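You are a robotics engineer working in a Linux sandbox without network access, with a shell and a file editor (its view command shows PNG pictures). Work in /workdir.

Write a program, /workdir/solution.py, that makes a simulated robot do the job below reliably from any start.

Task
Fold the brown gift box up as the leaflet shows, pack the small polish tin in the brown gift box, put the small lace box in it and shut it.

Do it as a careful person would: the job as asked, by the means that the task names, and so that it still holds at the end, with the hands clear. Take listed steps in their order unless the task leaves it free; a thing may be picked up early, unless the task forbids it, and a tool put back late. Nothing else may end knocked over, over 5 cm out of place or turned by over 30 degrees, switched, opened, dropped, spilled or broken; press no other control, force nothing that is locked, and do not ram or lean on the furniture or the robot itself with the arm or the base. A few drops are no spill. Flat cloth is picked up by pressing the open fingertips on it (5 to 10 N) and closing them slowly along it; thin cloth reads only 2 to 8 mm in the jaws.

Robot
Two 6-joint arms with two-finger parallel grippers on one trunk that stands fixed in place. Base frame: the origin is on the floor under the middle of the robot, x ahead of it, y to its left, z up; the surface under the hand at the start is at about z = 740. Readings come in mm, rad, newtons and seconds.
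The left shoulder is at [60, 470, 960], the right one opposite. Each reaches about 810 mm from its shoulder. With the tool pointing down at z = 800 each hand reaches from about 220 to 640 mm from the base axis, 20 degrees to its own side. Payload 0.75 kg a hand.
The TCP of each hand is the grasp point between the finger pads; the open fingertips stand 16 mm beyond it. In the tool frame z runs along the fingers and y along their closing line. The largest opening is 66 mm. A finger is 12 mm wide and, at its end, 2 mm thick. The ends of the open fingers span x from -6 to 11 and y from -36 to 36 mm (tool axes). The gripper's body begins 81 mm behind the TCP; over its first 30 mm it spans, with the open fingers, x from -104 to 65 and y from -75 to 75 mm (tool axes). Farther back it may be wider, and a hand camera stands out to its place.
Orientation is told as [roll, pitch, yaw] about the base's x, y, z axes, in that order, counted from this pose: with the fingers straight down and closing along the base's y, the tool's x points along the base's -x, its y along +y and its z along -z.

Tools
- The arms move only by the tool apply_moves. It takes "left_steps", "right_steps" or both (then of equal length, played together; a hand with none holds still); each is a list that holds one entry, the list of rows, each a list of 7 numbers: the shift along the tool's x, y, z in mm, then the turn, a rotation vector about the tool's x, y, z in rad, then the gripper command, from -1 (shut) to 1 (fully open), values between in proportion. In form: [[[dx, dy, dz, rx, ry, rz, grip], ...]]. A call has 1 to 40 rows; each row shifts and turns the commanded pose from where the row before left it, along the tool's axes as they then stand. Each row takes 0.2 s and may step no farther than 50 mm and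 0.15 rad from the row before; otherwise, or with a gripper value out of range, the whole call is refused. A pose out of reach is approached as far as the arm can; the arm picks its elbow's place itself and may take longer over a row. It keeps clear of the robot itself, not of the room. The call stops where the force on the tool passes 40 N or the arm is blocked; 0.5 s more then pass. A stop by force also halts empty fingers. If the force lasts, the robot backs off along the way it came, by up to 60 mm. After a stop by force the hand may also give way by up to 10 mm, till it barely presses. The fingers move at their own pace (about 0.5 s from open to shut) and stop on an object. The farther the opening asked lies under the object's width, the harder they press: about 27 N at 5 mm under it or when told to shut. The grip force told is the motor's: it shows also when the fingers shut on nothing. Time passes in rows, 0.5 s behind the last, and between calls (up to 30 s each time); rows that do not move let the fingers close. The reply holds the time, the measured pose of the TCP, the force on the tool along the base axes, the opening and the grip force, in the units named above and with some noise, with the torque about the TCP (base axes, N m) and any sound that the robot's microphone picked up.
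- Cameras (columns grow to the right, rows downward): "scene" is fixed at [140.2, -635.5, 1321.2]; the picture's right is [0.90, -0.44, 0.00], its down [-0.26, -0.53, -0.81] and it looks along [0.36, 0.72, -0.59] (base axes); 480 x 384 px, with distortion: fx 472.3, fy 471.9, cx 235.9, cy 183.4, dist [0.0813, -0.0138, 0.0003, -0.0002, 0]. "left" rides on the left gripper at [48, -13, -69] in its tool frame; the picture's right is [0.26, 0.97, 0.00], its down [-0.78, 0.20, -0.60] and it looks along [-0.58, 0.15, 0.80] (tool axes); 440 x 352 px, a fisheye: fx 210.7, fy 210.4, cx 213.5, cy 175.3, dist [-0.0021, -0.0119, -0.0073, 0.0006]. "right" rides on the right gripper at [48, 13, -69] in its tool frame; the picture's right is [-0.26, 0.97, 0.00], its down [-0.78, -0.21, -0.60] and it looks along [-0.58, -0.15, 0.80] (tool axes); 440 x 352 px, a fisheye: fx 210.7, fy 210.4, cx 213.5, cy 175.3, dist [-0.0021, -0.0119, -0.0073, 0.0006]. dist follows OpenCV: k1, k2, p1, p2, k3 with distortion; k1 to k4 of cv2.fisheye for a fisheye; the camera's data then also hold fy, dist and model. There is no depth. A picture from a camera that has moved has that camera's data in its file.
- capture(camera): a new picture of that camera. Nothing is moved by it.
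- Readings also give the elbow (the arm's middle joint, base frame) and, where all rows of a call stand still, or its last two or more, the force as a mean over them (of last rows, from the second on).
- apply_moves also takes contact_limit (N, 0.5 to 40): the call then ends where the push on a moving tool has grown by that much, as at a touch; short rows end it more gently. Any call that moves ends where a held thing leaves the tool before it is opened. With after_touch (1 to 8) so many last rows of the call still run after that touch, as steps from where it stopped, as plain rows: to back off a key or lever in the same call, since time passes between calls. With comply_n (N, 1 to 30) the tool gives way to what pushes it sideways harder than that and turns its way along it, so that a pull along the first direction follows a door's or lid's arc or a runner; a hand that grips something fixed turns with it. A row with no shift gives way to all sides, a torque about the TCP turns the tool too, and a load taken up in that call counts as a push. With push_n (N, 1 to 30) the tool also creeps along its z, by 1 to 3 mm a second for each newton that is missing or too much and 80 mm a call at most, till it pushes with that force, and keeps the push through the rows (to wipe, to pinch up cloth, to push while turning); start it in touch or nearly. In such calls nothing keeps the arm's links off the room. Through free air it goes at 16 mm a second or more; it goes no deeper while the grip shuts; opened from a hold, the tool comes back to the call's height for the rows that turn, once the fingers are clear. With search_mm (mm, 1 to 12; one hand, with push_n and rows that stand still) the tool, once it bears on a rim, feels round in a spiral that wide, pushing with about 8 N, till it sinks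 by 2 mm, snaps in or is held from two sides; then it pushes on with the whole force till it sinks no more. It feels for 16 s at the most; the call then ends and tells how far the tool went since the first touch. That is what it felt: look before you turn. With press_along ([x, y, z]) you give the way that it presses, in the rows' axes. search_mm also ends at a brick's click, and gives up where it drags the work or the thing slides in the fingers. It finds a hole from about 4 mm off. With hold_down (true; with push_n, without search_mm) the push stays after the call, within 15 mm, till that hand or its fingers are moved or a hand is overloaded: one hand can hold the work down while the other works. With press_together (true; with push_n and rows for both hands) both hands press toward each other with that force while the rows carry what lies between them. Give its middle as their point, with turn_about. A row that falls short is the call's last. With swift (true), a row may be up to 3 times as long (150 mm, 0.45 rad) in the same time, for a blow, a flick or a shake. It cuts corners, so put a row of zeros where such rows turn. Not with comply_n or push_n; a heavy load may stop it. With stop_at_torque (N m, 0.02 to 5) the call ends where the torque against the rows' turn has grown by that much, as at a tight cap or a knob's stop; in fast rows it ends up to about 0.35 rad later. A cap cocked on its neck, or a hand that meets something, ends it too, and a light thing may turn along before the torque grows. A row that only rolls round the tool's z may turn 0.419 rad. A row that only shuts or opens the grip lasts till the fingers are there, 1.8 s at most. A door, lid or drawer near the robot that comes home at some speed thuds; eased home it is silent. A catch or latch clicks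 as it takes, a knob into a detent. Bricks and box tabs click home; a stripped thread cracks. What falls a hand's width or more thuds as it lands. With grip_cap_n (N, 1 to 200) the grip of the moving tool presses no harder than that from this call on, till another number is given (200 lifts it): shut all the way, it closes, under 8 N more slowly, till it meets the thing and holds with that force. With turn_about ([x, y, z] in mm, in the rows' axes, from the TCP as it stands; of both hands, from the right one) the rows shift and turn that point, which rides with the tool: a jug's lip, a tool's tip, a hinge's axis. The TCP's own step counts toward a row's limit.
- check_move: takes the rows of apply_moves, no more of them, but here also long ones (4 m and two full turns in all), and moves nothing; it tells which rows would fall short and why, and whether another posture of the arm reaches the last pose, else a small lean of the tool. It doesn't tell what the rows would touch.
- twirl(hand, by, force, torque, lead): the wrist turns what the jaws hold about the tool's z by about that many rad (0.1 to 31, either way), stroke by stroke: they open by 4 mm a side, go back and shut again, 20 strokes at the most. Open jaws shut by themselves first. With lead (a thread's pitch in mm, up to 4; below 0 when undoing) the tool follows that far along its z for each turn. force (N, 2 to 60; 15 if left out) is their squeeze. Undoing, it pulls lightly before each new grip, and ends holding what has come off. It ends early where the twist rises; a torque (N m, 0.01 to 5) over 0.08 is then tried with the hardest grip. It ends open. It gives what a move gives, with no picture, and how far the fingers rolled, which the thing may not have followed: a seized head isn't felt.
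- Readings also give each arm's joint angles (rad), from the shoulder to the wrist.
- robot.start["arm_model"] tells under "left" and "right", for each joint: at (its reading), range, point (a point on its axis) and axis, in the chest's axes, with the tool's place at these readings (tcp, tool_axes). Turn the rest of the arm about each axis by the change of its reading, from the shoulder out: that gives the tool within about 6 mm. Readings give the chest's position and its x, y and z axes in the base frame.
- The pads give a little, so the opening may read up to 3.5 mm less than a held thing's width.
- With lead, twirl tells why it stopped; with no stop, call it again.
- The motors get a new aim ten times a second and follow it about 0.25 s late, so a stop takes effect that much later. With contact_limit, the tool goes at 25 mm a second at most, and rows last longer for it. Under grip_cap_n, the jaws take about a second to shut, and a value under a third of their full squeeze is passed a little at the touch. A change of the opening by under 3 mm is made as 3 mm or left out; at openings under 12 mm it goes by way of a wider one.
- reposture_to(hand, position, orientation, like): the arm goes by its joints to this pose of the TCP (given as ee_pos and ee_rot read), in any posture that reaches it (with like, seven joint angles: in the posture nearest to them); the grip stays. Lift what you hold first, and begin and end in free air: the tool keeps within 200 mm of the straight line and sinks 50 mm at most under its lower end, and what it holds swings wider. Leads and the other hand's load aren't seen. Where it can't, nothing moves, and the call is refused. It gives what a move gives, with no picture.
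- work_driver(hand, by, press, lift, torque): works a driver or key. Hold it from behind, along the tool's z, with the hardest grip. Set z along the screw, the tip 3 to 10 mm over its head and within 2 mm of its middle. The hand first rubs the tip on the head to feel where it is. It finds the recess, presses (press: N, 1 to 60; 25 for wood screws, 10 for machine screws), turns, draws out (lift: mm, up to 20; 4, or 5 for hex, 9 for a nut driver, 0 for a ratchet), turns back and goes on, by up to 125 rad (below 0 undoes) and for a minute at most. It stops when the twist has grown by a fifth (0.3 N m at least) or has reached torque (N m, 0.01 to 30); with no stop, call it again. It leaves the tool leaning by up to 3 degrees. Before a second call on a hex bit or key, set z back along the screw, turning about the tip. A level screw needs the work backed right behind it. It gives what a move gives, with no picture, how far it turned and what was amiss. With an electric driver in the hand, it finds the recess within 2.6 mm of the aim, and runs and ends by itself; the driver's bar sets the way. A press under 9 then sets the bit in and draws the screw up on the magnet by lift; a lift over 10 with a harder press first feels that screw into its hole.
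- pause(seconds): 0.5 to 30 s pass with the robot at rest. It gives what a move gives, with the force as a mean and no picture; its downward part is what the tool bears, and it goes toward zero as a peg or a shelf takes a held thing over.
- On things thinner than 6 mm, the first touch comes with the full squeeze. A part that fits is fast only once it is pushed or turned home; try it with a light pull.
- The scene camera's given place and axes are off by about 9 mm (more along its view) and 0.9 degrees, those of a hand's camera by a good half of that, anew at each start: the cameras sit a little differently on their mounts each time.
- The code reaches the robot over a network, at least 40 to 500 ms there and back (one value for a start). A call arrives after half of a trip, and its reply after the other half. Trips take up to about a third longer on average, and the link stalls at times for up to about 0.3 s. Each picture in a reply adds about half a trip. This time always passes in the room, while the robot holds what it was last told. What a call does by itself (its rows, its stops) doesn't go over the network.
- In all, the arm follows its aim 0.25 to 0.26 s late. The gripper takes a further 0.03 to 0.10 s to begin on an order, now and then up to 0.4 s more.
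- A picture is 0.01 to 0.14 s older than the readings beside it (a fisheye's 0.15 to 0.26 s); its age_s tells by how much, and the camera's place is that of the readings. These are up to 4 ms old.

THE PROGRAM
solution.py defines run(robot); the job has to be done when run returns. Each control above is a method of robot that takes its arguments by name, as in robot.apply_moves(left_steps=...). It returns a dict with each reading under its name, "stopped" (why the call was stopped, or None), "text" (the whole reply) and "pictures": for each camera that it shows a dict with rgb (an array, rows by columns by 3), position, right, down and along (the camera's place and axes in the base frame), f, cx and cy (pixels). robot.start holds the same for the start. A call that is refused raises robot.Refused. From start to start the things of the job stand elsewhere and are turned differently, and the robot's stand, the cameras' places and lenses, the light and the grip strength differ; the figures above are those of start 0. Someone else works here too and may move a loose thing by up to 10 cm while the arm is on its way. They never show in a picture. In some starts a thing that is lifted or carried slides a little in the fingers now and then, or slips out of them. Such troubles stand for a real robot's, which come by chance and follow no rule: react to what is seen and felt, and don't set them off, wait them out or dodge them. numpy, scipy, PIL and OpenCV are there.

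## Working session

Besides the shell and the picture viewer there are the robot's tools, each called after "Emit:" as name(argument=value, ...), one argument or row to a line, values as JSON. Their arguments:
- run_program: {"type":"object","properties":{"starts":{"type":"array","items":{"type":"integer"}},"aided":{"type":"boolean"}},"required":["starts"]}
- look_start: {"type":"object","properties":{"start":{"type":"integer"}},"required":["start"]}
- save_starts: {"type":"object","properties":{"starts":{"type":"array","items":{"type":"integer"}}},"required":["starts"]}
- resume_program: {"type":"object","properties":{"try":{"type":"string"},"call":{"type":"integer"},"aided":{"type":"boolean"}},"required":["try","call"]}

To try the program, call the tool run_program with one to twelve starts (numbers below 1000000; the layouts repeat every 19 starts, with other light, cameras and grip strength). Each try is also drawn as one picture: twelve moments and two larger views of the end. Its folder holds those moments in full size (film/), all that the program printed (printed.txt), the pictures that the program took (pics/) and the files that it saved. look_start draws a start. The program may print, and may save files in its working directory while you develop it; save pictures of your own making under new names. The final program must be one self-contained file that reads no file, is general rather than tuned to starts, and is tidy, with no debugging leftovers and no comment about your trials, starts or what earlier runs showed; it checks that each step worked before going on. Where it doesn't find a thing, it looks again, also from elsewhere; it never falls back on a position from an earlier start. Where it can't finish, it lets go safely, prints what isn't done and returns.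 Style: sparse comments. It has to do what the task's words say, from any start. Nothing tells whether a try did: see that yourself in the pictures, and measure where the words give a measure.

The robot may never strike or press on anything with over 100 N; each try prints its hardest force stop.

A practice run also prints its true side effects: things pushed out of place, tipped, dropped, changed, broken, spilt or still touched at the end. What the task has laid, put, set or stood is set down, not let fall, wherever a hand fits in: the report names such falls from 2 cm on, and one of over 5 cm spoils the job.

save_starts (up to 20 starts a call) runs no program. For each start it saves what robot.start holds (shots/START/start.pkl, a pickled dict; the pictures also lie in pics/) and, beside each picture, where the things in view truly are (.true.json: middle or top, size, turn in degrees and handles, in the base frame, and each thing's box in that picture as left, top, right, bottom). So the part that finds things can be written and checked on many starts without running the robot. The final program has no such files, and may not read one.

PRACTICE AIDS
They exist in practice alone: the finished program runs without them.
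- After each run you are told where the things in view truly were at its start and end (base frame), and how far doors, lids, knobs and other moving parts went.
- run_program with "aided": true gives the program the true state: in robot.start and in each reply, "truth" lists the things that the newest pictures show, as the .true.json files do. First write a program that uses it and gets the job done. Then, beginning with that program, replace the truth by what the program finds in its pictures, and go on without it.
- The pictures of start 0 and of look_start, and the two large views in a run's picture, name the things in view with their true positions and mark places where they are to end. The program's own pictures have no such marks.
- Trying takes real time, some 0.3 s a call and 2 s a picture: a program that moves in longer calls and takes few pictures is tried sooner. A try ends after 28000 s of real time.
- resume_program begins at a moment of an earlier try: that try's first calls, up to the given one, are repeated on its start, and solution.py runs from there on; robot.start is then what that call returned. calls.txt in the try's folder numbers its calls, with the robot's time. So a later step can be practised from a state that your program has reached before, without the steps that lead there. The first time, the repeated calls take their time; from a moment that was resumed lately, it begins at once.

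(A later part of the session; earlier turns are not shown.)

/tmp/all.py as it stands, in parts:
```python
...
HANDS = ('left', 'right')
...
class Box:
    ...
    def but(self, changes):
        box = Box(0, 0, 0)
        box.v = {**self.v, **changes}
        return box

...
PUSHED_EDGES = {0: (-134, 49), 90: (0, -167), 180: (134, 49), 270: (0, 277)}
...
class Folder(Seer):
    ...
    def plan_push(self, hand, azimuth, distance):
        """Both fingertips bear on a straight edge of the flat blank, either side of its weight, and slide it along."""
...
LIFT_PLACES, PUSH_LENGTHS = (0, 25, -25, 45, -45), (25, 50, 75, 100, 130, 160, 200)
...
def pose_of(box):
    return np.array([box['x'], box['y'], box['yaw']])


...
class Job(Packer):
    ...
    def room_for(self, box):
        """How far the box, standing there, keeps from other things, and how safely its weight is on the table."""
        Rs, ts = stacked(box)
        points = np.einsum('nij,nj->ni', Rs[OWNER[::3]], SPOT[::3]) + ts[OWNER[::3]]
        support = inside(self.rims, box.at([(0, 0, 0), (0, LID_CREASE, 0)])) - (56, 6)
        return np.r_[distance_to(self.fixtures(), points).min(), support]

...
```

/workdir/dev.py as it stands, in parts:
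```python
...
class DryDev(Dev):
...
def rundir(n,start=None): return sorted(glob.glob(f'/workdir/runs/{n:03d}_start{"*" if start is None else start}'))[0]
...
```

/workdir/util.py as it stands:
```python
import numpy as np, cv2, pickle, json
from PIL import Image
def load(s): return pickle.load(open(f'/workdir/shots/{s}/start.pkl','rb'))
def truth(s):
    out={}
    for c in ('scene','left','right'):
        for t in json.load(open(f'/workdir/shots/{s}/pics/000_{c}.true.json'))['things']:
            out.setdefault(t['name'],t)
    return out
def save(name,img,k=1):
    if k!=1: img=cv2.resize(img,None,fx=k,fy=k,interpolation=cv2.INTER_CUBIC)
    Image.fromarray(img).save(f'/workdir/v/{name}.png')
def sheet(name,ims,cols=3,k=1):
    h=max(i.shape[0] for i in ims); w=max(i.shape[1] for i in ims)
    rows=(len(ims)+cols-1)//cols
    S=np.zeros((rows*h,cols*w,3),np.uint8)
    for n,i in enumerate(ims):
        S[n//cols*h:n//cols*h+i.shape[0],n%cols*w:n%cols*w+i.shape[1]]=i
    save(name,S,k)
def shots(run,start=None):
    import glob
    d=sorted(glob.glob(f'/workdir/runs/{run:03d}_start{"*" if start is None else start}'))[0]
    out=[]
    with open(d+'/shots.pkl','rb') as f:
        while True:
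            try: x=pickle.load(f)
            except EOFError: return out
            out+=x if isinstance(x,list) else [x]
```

View /workdir/runs/072_start130/film.png

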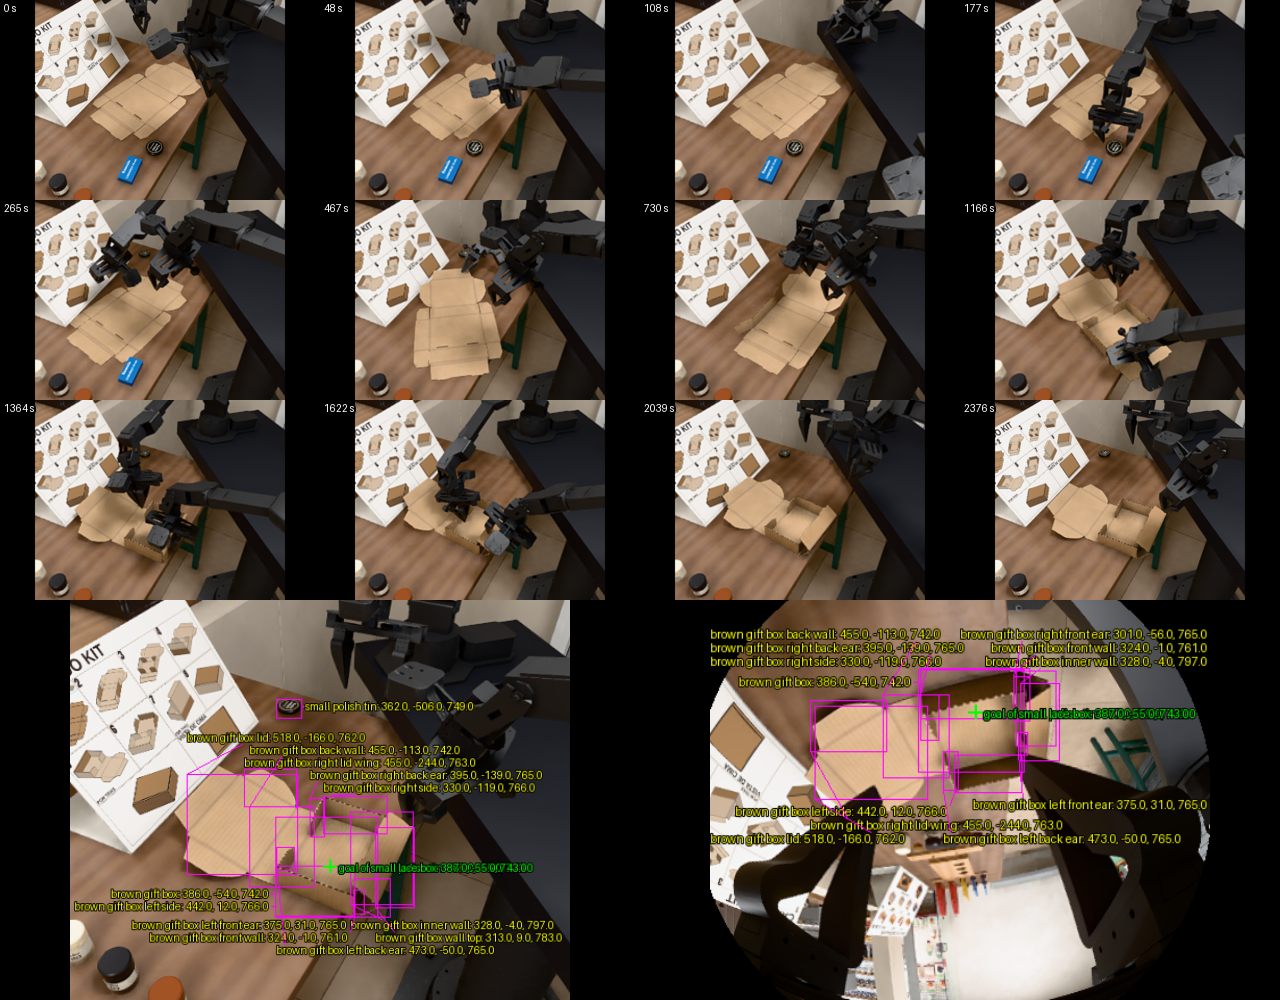

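```bash
cd /workdir; cat src/f_pack.py; head -22 runs/072_start122/log.txt | cut -c1-170; grep -n "def onto_table" -A12 src/*.py; grep -n "def inside" -A6 src/*.py; ls *.py | tr '\n' ' '
```

```text
# The width that the jaws take, their squeeze, and in the box: the distance from its middle and the tool's spin.
WARES = {'tin': (54, 12, 37, 0), 'lace box': (42, 6, 31, 90)}
GRIP_HEIGHT, CARRY_HEIGHT = 5, 70


def lifted(p):
    return p * [1, 1, 0] + (TABLE + CARRY_HEIGHT) * UP


class Packer(Folder):
    def packed(self, name):
        """Whether the thing lies on the box's floor, clear of where the lid's wings and flap go."""
        place, S = self.things[name]
        rim = SHAPES[name][0] @ S.T
        local = (place + np.r_[rim, -rim] - self.box.at([0, 3, 0])) @ self.box.axes()
        return (abs(local[:, :2]) < (70, 50)).all()

    def berths(self, name):
        """Places in the box for a thing: x, y and the tool's spin in the box's frame, and a liking."""
        x, spin = WARES[name][2:]
        taken = [self.box.axes()[:, 0] @ (self.things[k][0] - self.box.at([0, 0, 0])) for k in self.things if k != name and self.packed(k)]
        return grid([-x * np.sign(taken[0])] if taken else (-x, x), [3], (spin, spin + 180), [0])

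    def lay_bys(self, name):
        """Free places on the table, well away from where the arms work together, in the same form."""
        c = grid(range(-400, 401, 10), range(-400, 521, 10), range(0, 180, 30))
        places = self.box.at(c * [1, 1, 0])
        reach = np.min([norm((places - arm.shoulder)[:, :2], axis=1) for arm in self.arm.values()], 0)
        away = norm(places - onto_table(self.rims, MIDDLE, 70), axis=1)
        c, places, reach, away = (a[(abs(reach - 440) < 250) & (away > 230) & (inside(self.rims, places) > 20)] for a in (c, places, reach, away))
        rim = np.einsum('nij,kj->nki', turn(2, rad(c[:, 2] + self.box['yaw'])), SHAPES[name][0][::2])
        rim = places[:, None] + np.concatenate([rim, -rim], 1)
        room = np.minimum(distance_to(self.box.blocks() + self.fixtures(name), rim), inside(self.rims, rim) + 8).min(1)
        liking = 6 * np.exp(-room / 15) + np.maximum(0, 450 - away) / 40 + np.maximum(0, reach - 450) / 60 + np.maximum(0, 260 - reach) / 20
        order = [i for i in np.argsort(liking) if room[i] > 8]
        best = np.array(order)[np.sort(np.unique(c[order] // (40, 40, 60), axis=0, return_index=True)[1])[:40]]
        return np.r_[np.c_[c[best], liking[best]], np.c_[c[best] + (0, 0, 180), liking[best]]]

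    def berth(self, x, y, spin, tilt):
        """The tips' place and the tool's axes for setting a thing down."""
        return self.grounded(self.box.at(np.stack([x, y, 0 * x], -1))) + GRIP_HEIGHT * UP, self.box.axes() @ aim(spin, tilt)

    def plan_carry(self, hand, name, berths, like=None):
        """The jaws come from above, and keep to the tool axes given as like if they can."""
        place, S = self.things[name]
        inward = norm(berths[0, :2]) < 60
        c = grid(range(0, 360, 20 if name == 'tin' else 180), range(-48, 49, 8), range(len(berths)), (0, -150, 150) if inward else [0])
        spin, tilt, (x, y, last, liking), bow = c[:, 0], c[:, 1], berths[c[:, 2].astype(int)].T, c[:, 3]
        start, grips = np.tile(place + GRIP_HEIGHT * UP, (len(c), 1)), S @ aim(spin, tilt)
        end, drops = self.berth(x, y, last, tilt)
        swing, t = wrap(rad(last + self.box['yaw'] - spin) - np.arctan2(S[1, 0], S[0, 0])), 1 - np.linspace(1, 0, 10) ** (1 + inward)
        aside = np.cross(UP, end - start) * (bow / (norm(end - start, axis=1) + 1))[:, None]
        across = lifted(start[:, None] + (end - start)[:, None] * t[:, None] + aside[:, None] * (4 * t * (1 - t))[:, None])
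        ways = np.concatenate([np.stack([hover(start, grips), start], 1), across, np.stack([end, hover(end, drops) + 10 * UP], 1)], 1)
        Rs = turn(2, swing[:, None] * np.r_[0, 0, t, 1, 1]) @ grips[:, None]
        widths = [WIDE] * 2 + [WARES[name][0] + 6] * 12
        liking = liking + abs(tilt) / 4 + abs(swing) / 2 + abs(bow) / 300 + (0 if like is None else 2 * norm(grips - like, axis=(1, 2)))
        if inward:
            liking += 9 * (distance_to(self.box.blocks(set(PANELS) - set(family('lid'))), across).min(1) < 52)
        i, cost = self.choose(hand, ways, Rs, widths, liking, self.box.blocks(['base']), without=name, jump=1)
        return dict(name=name, way=ways[i], Rs=Rs[i], berths=berths, berth=(x[i], y[i], last[i], tilt[i]), inward=inward, cost=cost)

    def spot(self, hand, name, near, reach):
        """Where one picture from close above shows the thing."""
        place, S, (score,) = find_thing([self.view(hand)], name, near, reach, self.box.blocks(['base']), self.rims)
        self.note('spot', name, place, round(score, 2))  # dev
        if score < (.45 if norm(place - near) < 12 else .6):
            self.things[name] = near, S
            raise Trouble(f'the {name} is not where it was')
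        self.things[name] = self.grounded(place), S

    def holds(self, hand, name):
        return -5 < self.arm[hand].opening - WARES[name][0] < 3

    def set_down(self, hand, name, p):
        self.move({hand: to(p + 12 * UP)}, 6)
        self.move({hand: to(p - UP)}, 2, rest=2)
        self.note('set down', self.arm[hand].opening)  # dev
        self.grip(hand, WARES[name][0] + 8, 4, grip_cap_n=200)
        self.move({hand: [to(p + 50 * UP), to(hover(p, self.arm[hand].goal()[1]) + 10 * UP, None, WIDE)]}, 8, rest=2)

    def put_back(self, hand, name, start, R):
        """After a carry that went wrong: the thing is set down where it came from, unless it is gone."""
        arm = self.arm[hand]
        for _ in range(3):
            self.pause(1)
            self.things[name] = self.grounded(arm.tip()[0]), self.things[name][1]
            if not self.holds(hand, name):
                return
            with contextlib.suppress(Trouble):
                self.move({hand: [to(lifted(arm.goal()[0])), to(lifted(start), R)]}, 8)
                self.set_down(hand, name, start)
                self.things[name] = self.grounded(start), self.things[name][1]
                return

    def carry(self, hand, plan):
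        name, arm = plan['name'], self.arm[hand]
        for _ in range(4):
            place, R = self.things[name][0], plan['Rs'][0]
            self.make_way(hand, plan['way'], plan['Rs'], WIDE, self.box.blocks())
            self.travel(hand, plan['way'][0], R, WIDE, self.box.blocks(), rest=2)
            self.spot(hand, name, place, 119)
            plan = self.plan_carry(hand, name, plan['berths'], R)
            if norm(self.things[name][0] - place) < 15 and norm(to_vec(plan['Rs'][0].T @ R)) < .5:
                break
        else:
            raise Trouble(f'the {name} does not stay put')
        start, R = plan['way'][1], plan['Rs'][1]
        self.make_way(hand, plan['way'], plan['Rs'], WIDE, self.box.blocks())
        self.move({hand: to(start + 28 * UP, R)}, 12, exact=True)
        self.move({hand: to(start)}, 4, rest=1)
        self.grip(hand, 0, 8, grip_cap_n=WARES[name][1])
        self.note('gripped', arm.opening)  # dev
        if not self.holds(hand, name):
            raise Trouble(f'the {name} is not in the jaws')
        try:
            self.move({hand: [to(*pose) for pose in zip(plan['way'][2:-2], plan['Rs'][2:-2])]}, 10, rest=2)
            if plan['inward']:
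                self.glance(*HANDS)
            end, turned = self.berth(*plan['berth'])
            self.move({hand: to(lifted(end), turned)}, 10, exact=True)
            if not self.holds(hand, name):
                raise Trouble(f'the {name} has slipped')
            self.set_down(hand, name, end)
        except Trouble:
            self.put_back(hand, name, start, R)
            raise
        self.spot(hand, name, self.grounded(end), 35)
== finding the things call 0 t=0 cpu=1
38 calibrated 16 (array([ 0.7,  0.3,  0. , -1.9, -0.5,  4.5]), array([1.8, 2.5, 3.5])) (array([ 0.1, -0.1,  0.2, -0.5, -0.4,  1.2]), array([ 1.7,  2.4, -0.2])) | x=418 y=
38 locate lace box [620.  -70.1 740. ] [0.97, 0.98, 0.98] | #15 true [620. -71. 749.] yaw -119.0
38 locate tin [517.    4.9 740. ] [0.38, 0.56, 0.72] | #15 true [519.   5. 749.] yaw -115.0
40 locate tin [517.    5.9 740. ] [0.56, 0.72, 0.84] | #16 true [519.   5. 749.] yaw -115.0
40 scene [ 550. -519.  746.] [-303, 226] 10 | 
== making room call 40 t=0 cpu=55
40 tin right 9.3 [-100.  320.  150.   24.] | 
43 spot tin [518.    5.9 740. ] 0.96 | #17 true [519.   5. 749.] yaw -115.0
48 gripped 52.1 | 
55 set down 52.1 | 
58 spot tin [ 302.8 -554.7  740. ] 1.0 | #18 true [ 302. -556.  749.] yaw 137.0
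62 fit 2 () 0.93 1554 697.0 | #20 d(-1 1 -0.0)  | 
62 lace box right 18.5 [-200. -170.  270.   32.] | 
64 spot lace box [619.  -70.1 740. ] 0.94 Re[-5  2 -2] | #21 true [620. -71. 749.] yaw -119.0
69 gripped 41.6 | 
75 set down 41.6 Le[ 0  2 -4] | 
78 spot lace box [ 671.  -229.2  740. ] 0.98 Le[ 0  2 -4] | #22 true [ 671. -231.  749.] yaw 171.0
82 fit 2 () 0.91 1569 695.0 | #24 d(-1 1 -0.0)  | 
== raising the lid call 82 t=0 cpu=60
82 ease 41.0 Le[ 0  2 -5] Re[ 4 -2  0] | 
82 INSIST neither hand gets there Le[ 0  2 -5] Re[ 4 -2  0] | 
src/d_see.py:322:def onto_table(rims, points, margin):
src/d_see.py-323-    for normal, limit in rims:
src/d_see.py-324-        points = points - np.maximum(points @ normal - limit + margin, 0)[..., None] * normal
src/d_see.py-325-    return points
src/d_see.py-326-
src/d_see.py-327-
src/d_see.py-328-def find_clutter(views, known, rims):
src/d_see.py-329-    """Blocks that cover the other things on the table: the patches that look unlike the bare top around them."""
src/d_see.py-330-    top = (inside(rims, FLOOR_PLAN) > 15) & (distance_to(known, FLOOR_PLAN) > 45)
src/d_see.py-331-    contrasts = []
src/d_see.py-332-    for view in views:
src/d_see.py-333-        u = view.project(FLOOR_PLAN)
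src/d_see.py-334-        seen = np.dstack([top & (sample(np.float32(~view.robot), u) > .99) & (norm(FLOOR_PLAN - view.p, axis=-1) < 750)] * 3)
src/d_see.py:318:def inside(rims, points):
src/d_see.py-319-    return np.min([limit - points @ normal for normal, limit in rims] + [999 + 0 * points[..., 0]], 0)
src/d_see.py-320-
src/d_see.py-321-
src/d_see.py-322-def onto_table(rims, points, margin):
src/d_see.py-323-    for normal, limit in rims:
src/d_see.py-324-        points = points - np.maximum(points @ normal - limit + margin, 0)[..., None] * normal
build.py cam.py dev.py dry.py dry_mock.py e1.py ed.py flat.py kin.py mk.py plot.py scan.py show.py solution.py st2.py study.py summ.py t.py t1.py t2.py t3.py t4.py t9.py t_16.py t_map.py t_map2.py t_roll.py t_shut.py util.py vt.py 
```

View /workdir/runs/072_start122/film.png

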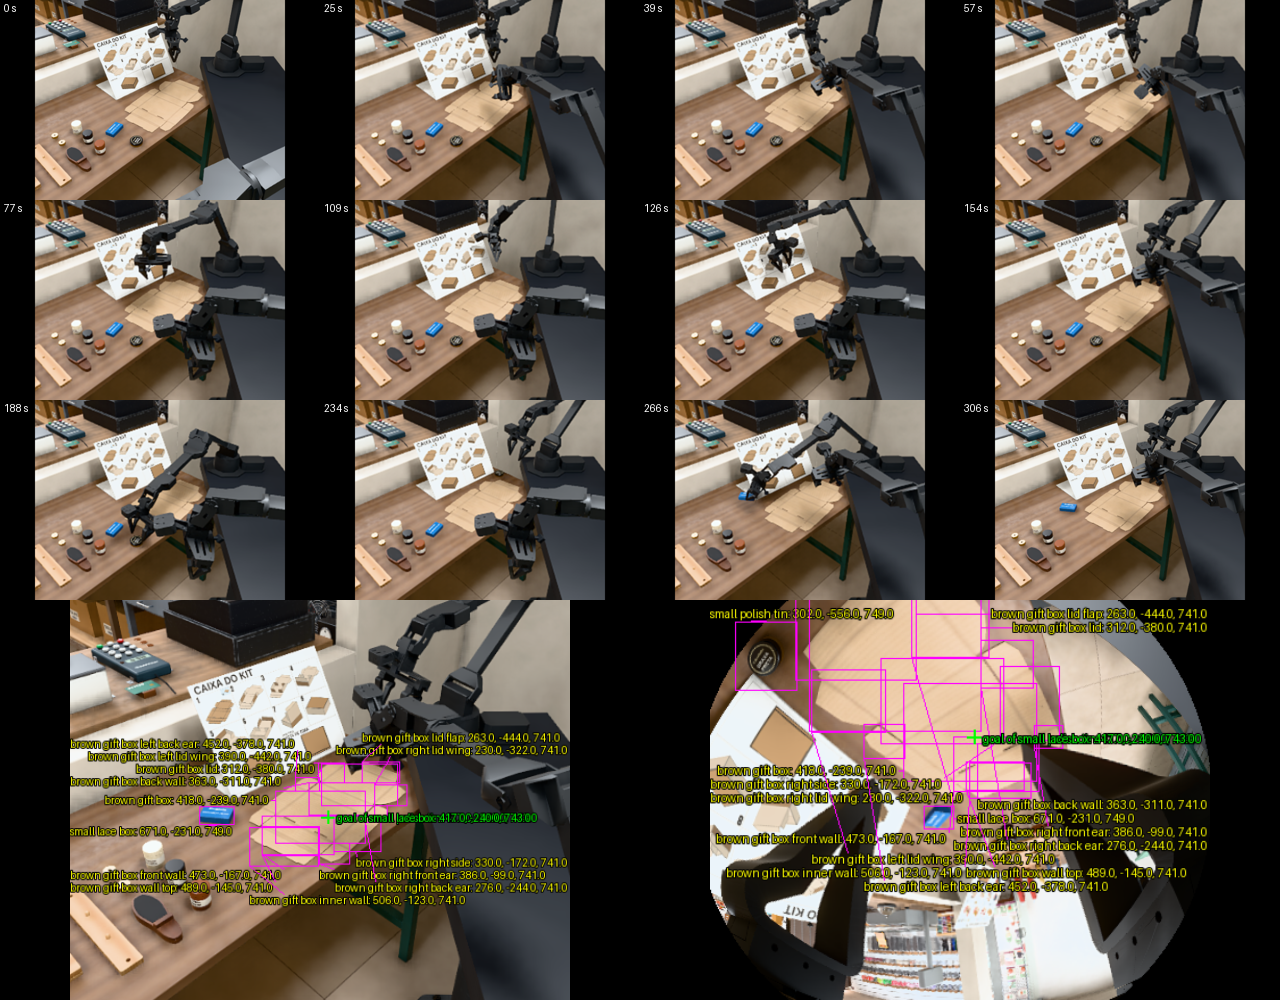

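```bash
cd /workdir; cat plot.py; cat > t2.py <<'EOF'
import os; os.environ['DRY']='1'
from dev import *
d,n=pickle.loads(pickle.load(open(rundir(72,122)+'/marks.pkl','rb'))['raising the lid'])
j=DryDev.__new__(DryDev); j.__dict__.update(d)
print(j.room_for(j.box), j.rims, pose_of(j.box))
for az in PUSHED_EDGES:
  for h in HANDS:
    o=[]
    for dist in PUSH_LENGTHS:
        try:
            p=j.plan_push(h,az,dist); th=j.box.but(p['after']); o.append(f"{dist}:c{p['cost']:.0f} r{j.room_for(th).round()}")
        except Blocked: o.append('-')
    print(az,h,*o)
EOF
python3 t2.py
```

```text
from t2 import *
from util import sheet,save
def px(p): return np.int32(np.round(np.stack([(600-p[...,1])*.45,(950-p[...,0])*.45],-1)))
def plot(j,title='',extra=()):
    im=np.full((430,590,3),255,np.uint8)
    P=grid(range(0,950,4),range(-700,600,4),[740])
    for u in px(P[inside(j.rims,P)>0]): im[max(u[1]-1,0):u[1]+1,max(u[0]-1,0):u[0]+1]=(235,215,190)
    for R,m,h in j.fixtures():
        c=grid((-1,1),(-1,1),(-1,1))*h@R.T+m; cv2.polylines(im,[cv2.convexHull(px(c))],True,(90,90,90),1)
    for k,(R,t) in j.box.frames().items(): cv2.polylines(im,[px(PANELS[k][3]@R.T+t)],True,(200,0,0) if k=='base' else (150,90,20),1)
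    for a in j.arm.values(): cv2.circle(im,tuple(map(int,px(a.shoulder))),int(598*.45),(0,160,255),1); cv2.circle(im,tuple(map(int,px(a.shoulder))),4,(0,0,0),-1)
    for b in extra:
        for u in px(np.reshape(b,(-1,3))): cv2.circle(im,tuple(map(int,u)),2,(0,150,0),-1)
    cv2.putText(im,title,(3,14),0,.5,(0,0,0),1); return im
if __name__=='__main__':
    ims=[]
    for n in (8,16):
        j=mk(n); places=FLOOR_PLAN[::2,::2].reshape(-1,3)
        room=np.minimum(distance_to(j.box.blocks()+j.fixtures('tin'),places),inside(j.rims,places))
        ims.append(plot(j,str(n),[places[(room>38)&(norm(places-j.arm['right'].shoulder,axis=1)<640)]]))
    sheet('a',ims,2,1)
[  9.  103.9 169.6] [(array([-0.7,  0.7,  0. ]), np.float64(-303.22219950699423)), (array([-0.7, -0.7,  0. ]), np.float64(225.54840320113306))] [ 416.9 -238.   142.9]
0 left - - - - - - -
0 right 25:c0 r[-11.  79. 145.] 50:c0 r[-31.  54. 120.] 75:c0 r[-51.  30.  95.] 100:c0 r[-71.   5.  71.] 130:c0 r[-95. -25.  41.] 160:c0 r[-101.  -55.   11.] 200:c0 r[-101.  -94.  -28.]
90 left - - - - - - -
90 right 25:c1 r[ -6. 107. 173.] 50:c1 r[-21. 111. 176.] 75:c1 r[-36. 114. 158.] 100:c1 r[-51. 118. 134.] 130:c1 r[-69. 122. 104.] 160:c1 r[-88. 126.  74.] 200:c1 r[-101.   98.   35.]
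180 left - - - - - - -
180 right 25:c0 r[ 18. 129. 194.] 50:c0 r[ -4. 153. 219.] 75:c0 r[-14. 178. 243.] 100:c0 r[-14. 203. 247.] 130:c0 r[-15. 233. 251.] 160:c0 r[-14. 262. 255.] 200:c0 r[-15. 302. 260.]
270 left - - - - - - -
270 right - - - - - - -
```

```bash
cd /workdir; sed -n 75,125p src/a_geom.py
```

```text
# The blank as it lies flat: front wall toward -y, lid toward +y.
CARD = 2.8
LID_CREASE = 114.4


def mirrored(half):
    return half + [(-x, y) for x, y in half[::-1]]


def make_panels():
    """name: (parent, a point of the crease, outward azimuth, outline)"""
    panels = {
        'base': (None, (0, 0), 90, mirrored([(86.6, -66.6), (86.6, 66.6)])),
        'front wall': ('base', (0, -66.6), -90, mirrored([(86.6, -66.6), (86.6, -114.7)])),
        'wall top': ('front wall', (0, -114.7), -90, mirrored([(83, -114.7), (83, -121.3)])),
        'inner wall': ('wall top', (0, -121.3), -90, mirrored([(82.5, -121.3), (80, -167)])),
        'back wall': ('base', (0, 66.6), 90, mirrored([(86.6, 66.6), (86.6, LID_CREASE)])),
        'lid': ('back wall', (0, LID_CREASE), 90, mirrored([(82.1, LID_CREASE), (82.1, 237.3)])),
        'lid flap': ('lid', (0, 237.3), 90, mirrored([(77, 237.3), (66, 277)]))}
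    for name, s in (('right', 1), ('left', -1)):
        def flip(points):
            return [(s * x, y) for x, y in points]
        side = name + ' side'
        panels[side] = ('base', (s * 86.6, 0), 90 - 90 * s, flip([(86.6, -63), (134.3, -63), (134.3, 63), (86.6, 63)]))
        panels[name + ' front ear'] = (side, (s * 111, -63), -90, flip(
            [(89.5, -63), (89.5, -123), (123, -123), (132.5, -105), (132.5, -63)]))
        panels[name + ' back ear'] = (side, (s * 111, 63), 90, flip(
            [(89.5, 63), (89.5, 118), (122, 118), (132.5, 99.5), (132.5, 63)]))
        panels[name + ' lid wing'] = ('lid', (s * 82.1, 189), 90 - 90 * s, flip(
            [(82.1, 119), (88, 121), (100, 129), (111, 142), (121.5, 164), (121.5, 215), (82.1, 229.5)]))
    return {k: (parent, np.array([*at, 0.]), turn(2, rad(out - 90)), np.c_[np.array(line, float), np.zeros(len(line))])
            for k, (parent, at, out, line) in panels.items()}


PANELS = make_panels()
CREASES = [k for k in PANELS if k != 'base']


def length_of(name):
    _, at, axes, line = PANELS[name]
    return ((line - at) @ axes[:, 1]).max()


class Box:
    """Place on the table, rock about the lid's crease, and the creases' angles in degrees."""

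    def __init__(self, x, y, yaw):
        self.v = dict(x=x, y=y, yaw=yaw, z=0., rock=0., roll=0., **{k: 0. for k in CREASES})

    def __getitem__(self, key):
        return self.v[key]
```

Emit:
save_starts(
  starts=[1008,1027,1046,1065,1084,1103,1122,1141,1160,1179,1015,1034,1053,1072,1091,1110,1129,1148,1167,1186],
)

```text
shots/1008: start.pkl, pics/000_scene.true.json, pics/000_right.true.json, pics/000_left.true.json
shots/1027: start.pkl, pics/000_scene.true.json, pics/000_right.true.json, pics/000_left.true.json
shots/1046: start.pkl, pics/000_scene.true.json, pics/000_right.true.json, pics/000_left.true.json
shots/1065: start.pkl, pics/000_scene.true.json, pics/000_right.true.json, pics/000_left.true.json
shots/1084: start.pkl, pics/000_scene.true.json, pics/000_right.true.json, pics/000_left.true.json
shots/1103: start.pkl, pics/000_scene.true.json, pics/000_right.true.json, pics/000_left.true.json
shots/1122: start.pkl, pics/000_scene.true.json, pics/000_right.true.json, pics/000_left.true.json
shots/1141: start.pkl, pics/000_scene.true.json, pics/000_right.true.json, pics/000_left.true.json
shots/1160: start.pkl, pics/000_scene.true.json, pics/000_right.true.json, pics/000_left.true.json
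shots/1179: start.pkl, pics/000_scene.true.json, pics/000_right.true.json, pics/000_left.true.json
shots/1015: start.pkl, pics/000_scene.true.json, pics/000_right.true.json, pics/000_left.true.json
shots/1034: start.pkl, pics/000_scene.true.json, pics/000_right.true.json, pics/000_left.true.json
shots/1053: start.pkl, pics/000_scene.true.json, pics/000_right.true.json, pics/000_left.true.json
shots/1072: start.pkl, pics/000_scene.true.json, pics/000_right.true.json, pics/000_left.true.json
shots/1091: start.pkl, pics/000_scene.true.json, pics/000_right.true.json, pics/000_left.true.json
shots/1110: start.pkl, pics/000_scene.true.json, pics/000_right.true.json, pics/000_left.true.json
shots/1129: start.pkl, pics/000_scene.true.json, pics/000_right.true.json, pics/000_left.true.json
shots/1148: start.pkl, pics/000_scene.true.json, pics/000_right.true.json, pics/000_left.true.json
shots/1167: start.pkl, pics/000_scene.true.json, pics/000_right.true.json, pics/000_left.true.json
shots/1186: start.pkl, pics/000_scene.true.json, pics/000_right.true.json, pics/000_left.true.json
```

```bash
cd /workdir; python3 -c "print(1008%19,1015%19)"; cat util.py dry_mock.py; ls shots | tr '\n' ' '
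```

```text
1 8
import numpy as np, cv2, pickle, json
from PIL import Image
def load(s): return pickle.load(open(f'/workdir/shots/{s}/start.pkl','rb'))
def truth(s):
    out={}
    for c in ('scene','left','right'):
        for t in json.load(open(f'/workdir/shots/{s}/pics/000_{c}.true.json'))['things']:
            out.setdefault(t['name'],t)
    return out
def save(name,img,k=1):
    if k!=1: img=cv2.resize(img,None,fx=k,fy=k,interpolation=cv2.INTER_CUBIC)
    Image.fromarray(img).save(f'/workdir/v/{name}.png')
def sheet(name,ims,cols=3,k=1):
    h=max(i.shape[0] for i in ims); w=max(i.shape[1] for i in ims)
    rows=(len(ims)+cols-1)//cols
    S=np.zeros((rows*h,cols*w,3),np.uint8)
    for n,i in enumerate(ims):
        S[n//cols*h:n//cols*h+i.shape[0],n%cols*w:n%cols*w+i.shape[1]]=i
    save(name,S,k)
def shots(run,start=None):
    import glob
    d=sorted(glob.glob(f'/workdir/runs/{run:03d}_start{"*" if start is None else start}'))[0]
    out=[]
    with open(d+'/shots.pkl','rb') as f:
        while True:
            try: x=pickle.load(f)
            except EOFError: return out
            out+=x if isinstance(x,list) else [x]
from util import load
from dev import *
def held():
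    f=sys._getframe()
    while f:
        if f.f_code.co_name=='roll': return 9
        if f.f_code.co_name=='carry': return WARES[f.f_locals['name']][0]-1
        f=f.f_back
    return 2
class Mock:
    def __init__(s,n): s.start=load(n); s.job=None; s.n=n
    def reply(s,**k):
        r=dict(s.start); r['text']='click'; r['stopped']=None
        for h,a in s.job.arm.items():
            p,R=a.pose(a.wanted); r[h+'_ee_pos']=p-R@TIP; r[h+'_ee_rot']=Rotation.from_matrix(R@DOWN).as_euler('xyz'); r[h+"_opening"]=a.width if a.width>0 else held()
        return r
    apply_moves=pause=reposture_to=reply
    def capture(s,**k): return dict(text='',stopped=None,pictures={})
0 1 10 1008 1015 1027 1034 1046 1053 1065 1072 1084 1091 11 1103 1110 1122 1129 1141 1148 1160 1167 1179 1186 12 13 14 15 16 17 18 2 3 4 5 6 7 8 9 
```

```bash
cd /workdir; wc -l src/*.py
```

```text
   155 src/a_geom.py
   117 src/b_arm.py
   211 src/c_move.py
   650 src/d_see.py
   582 src/e_fold.py
   130 src/f_pack.py
   308 src/g_job.py
  2153 total
```

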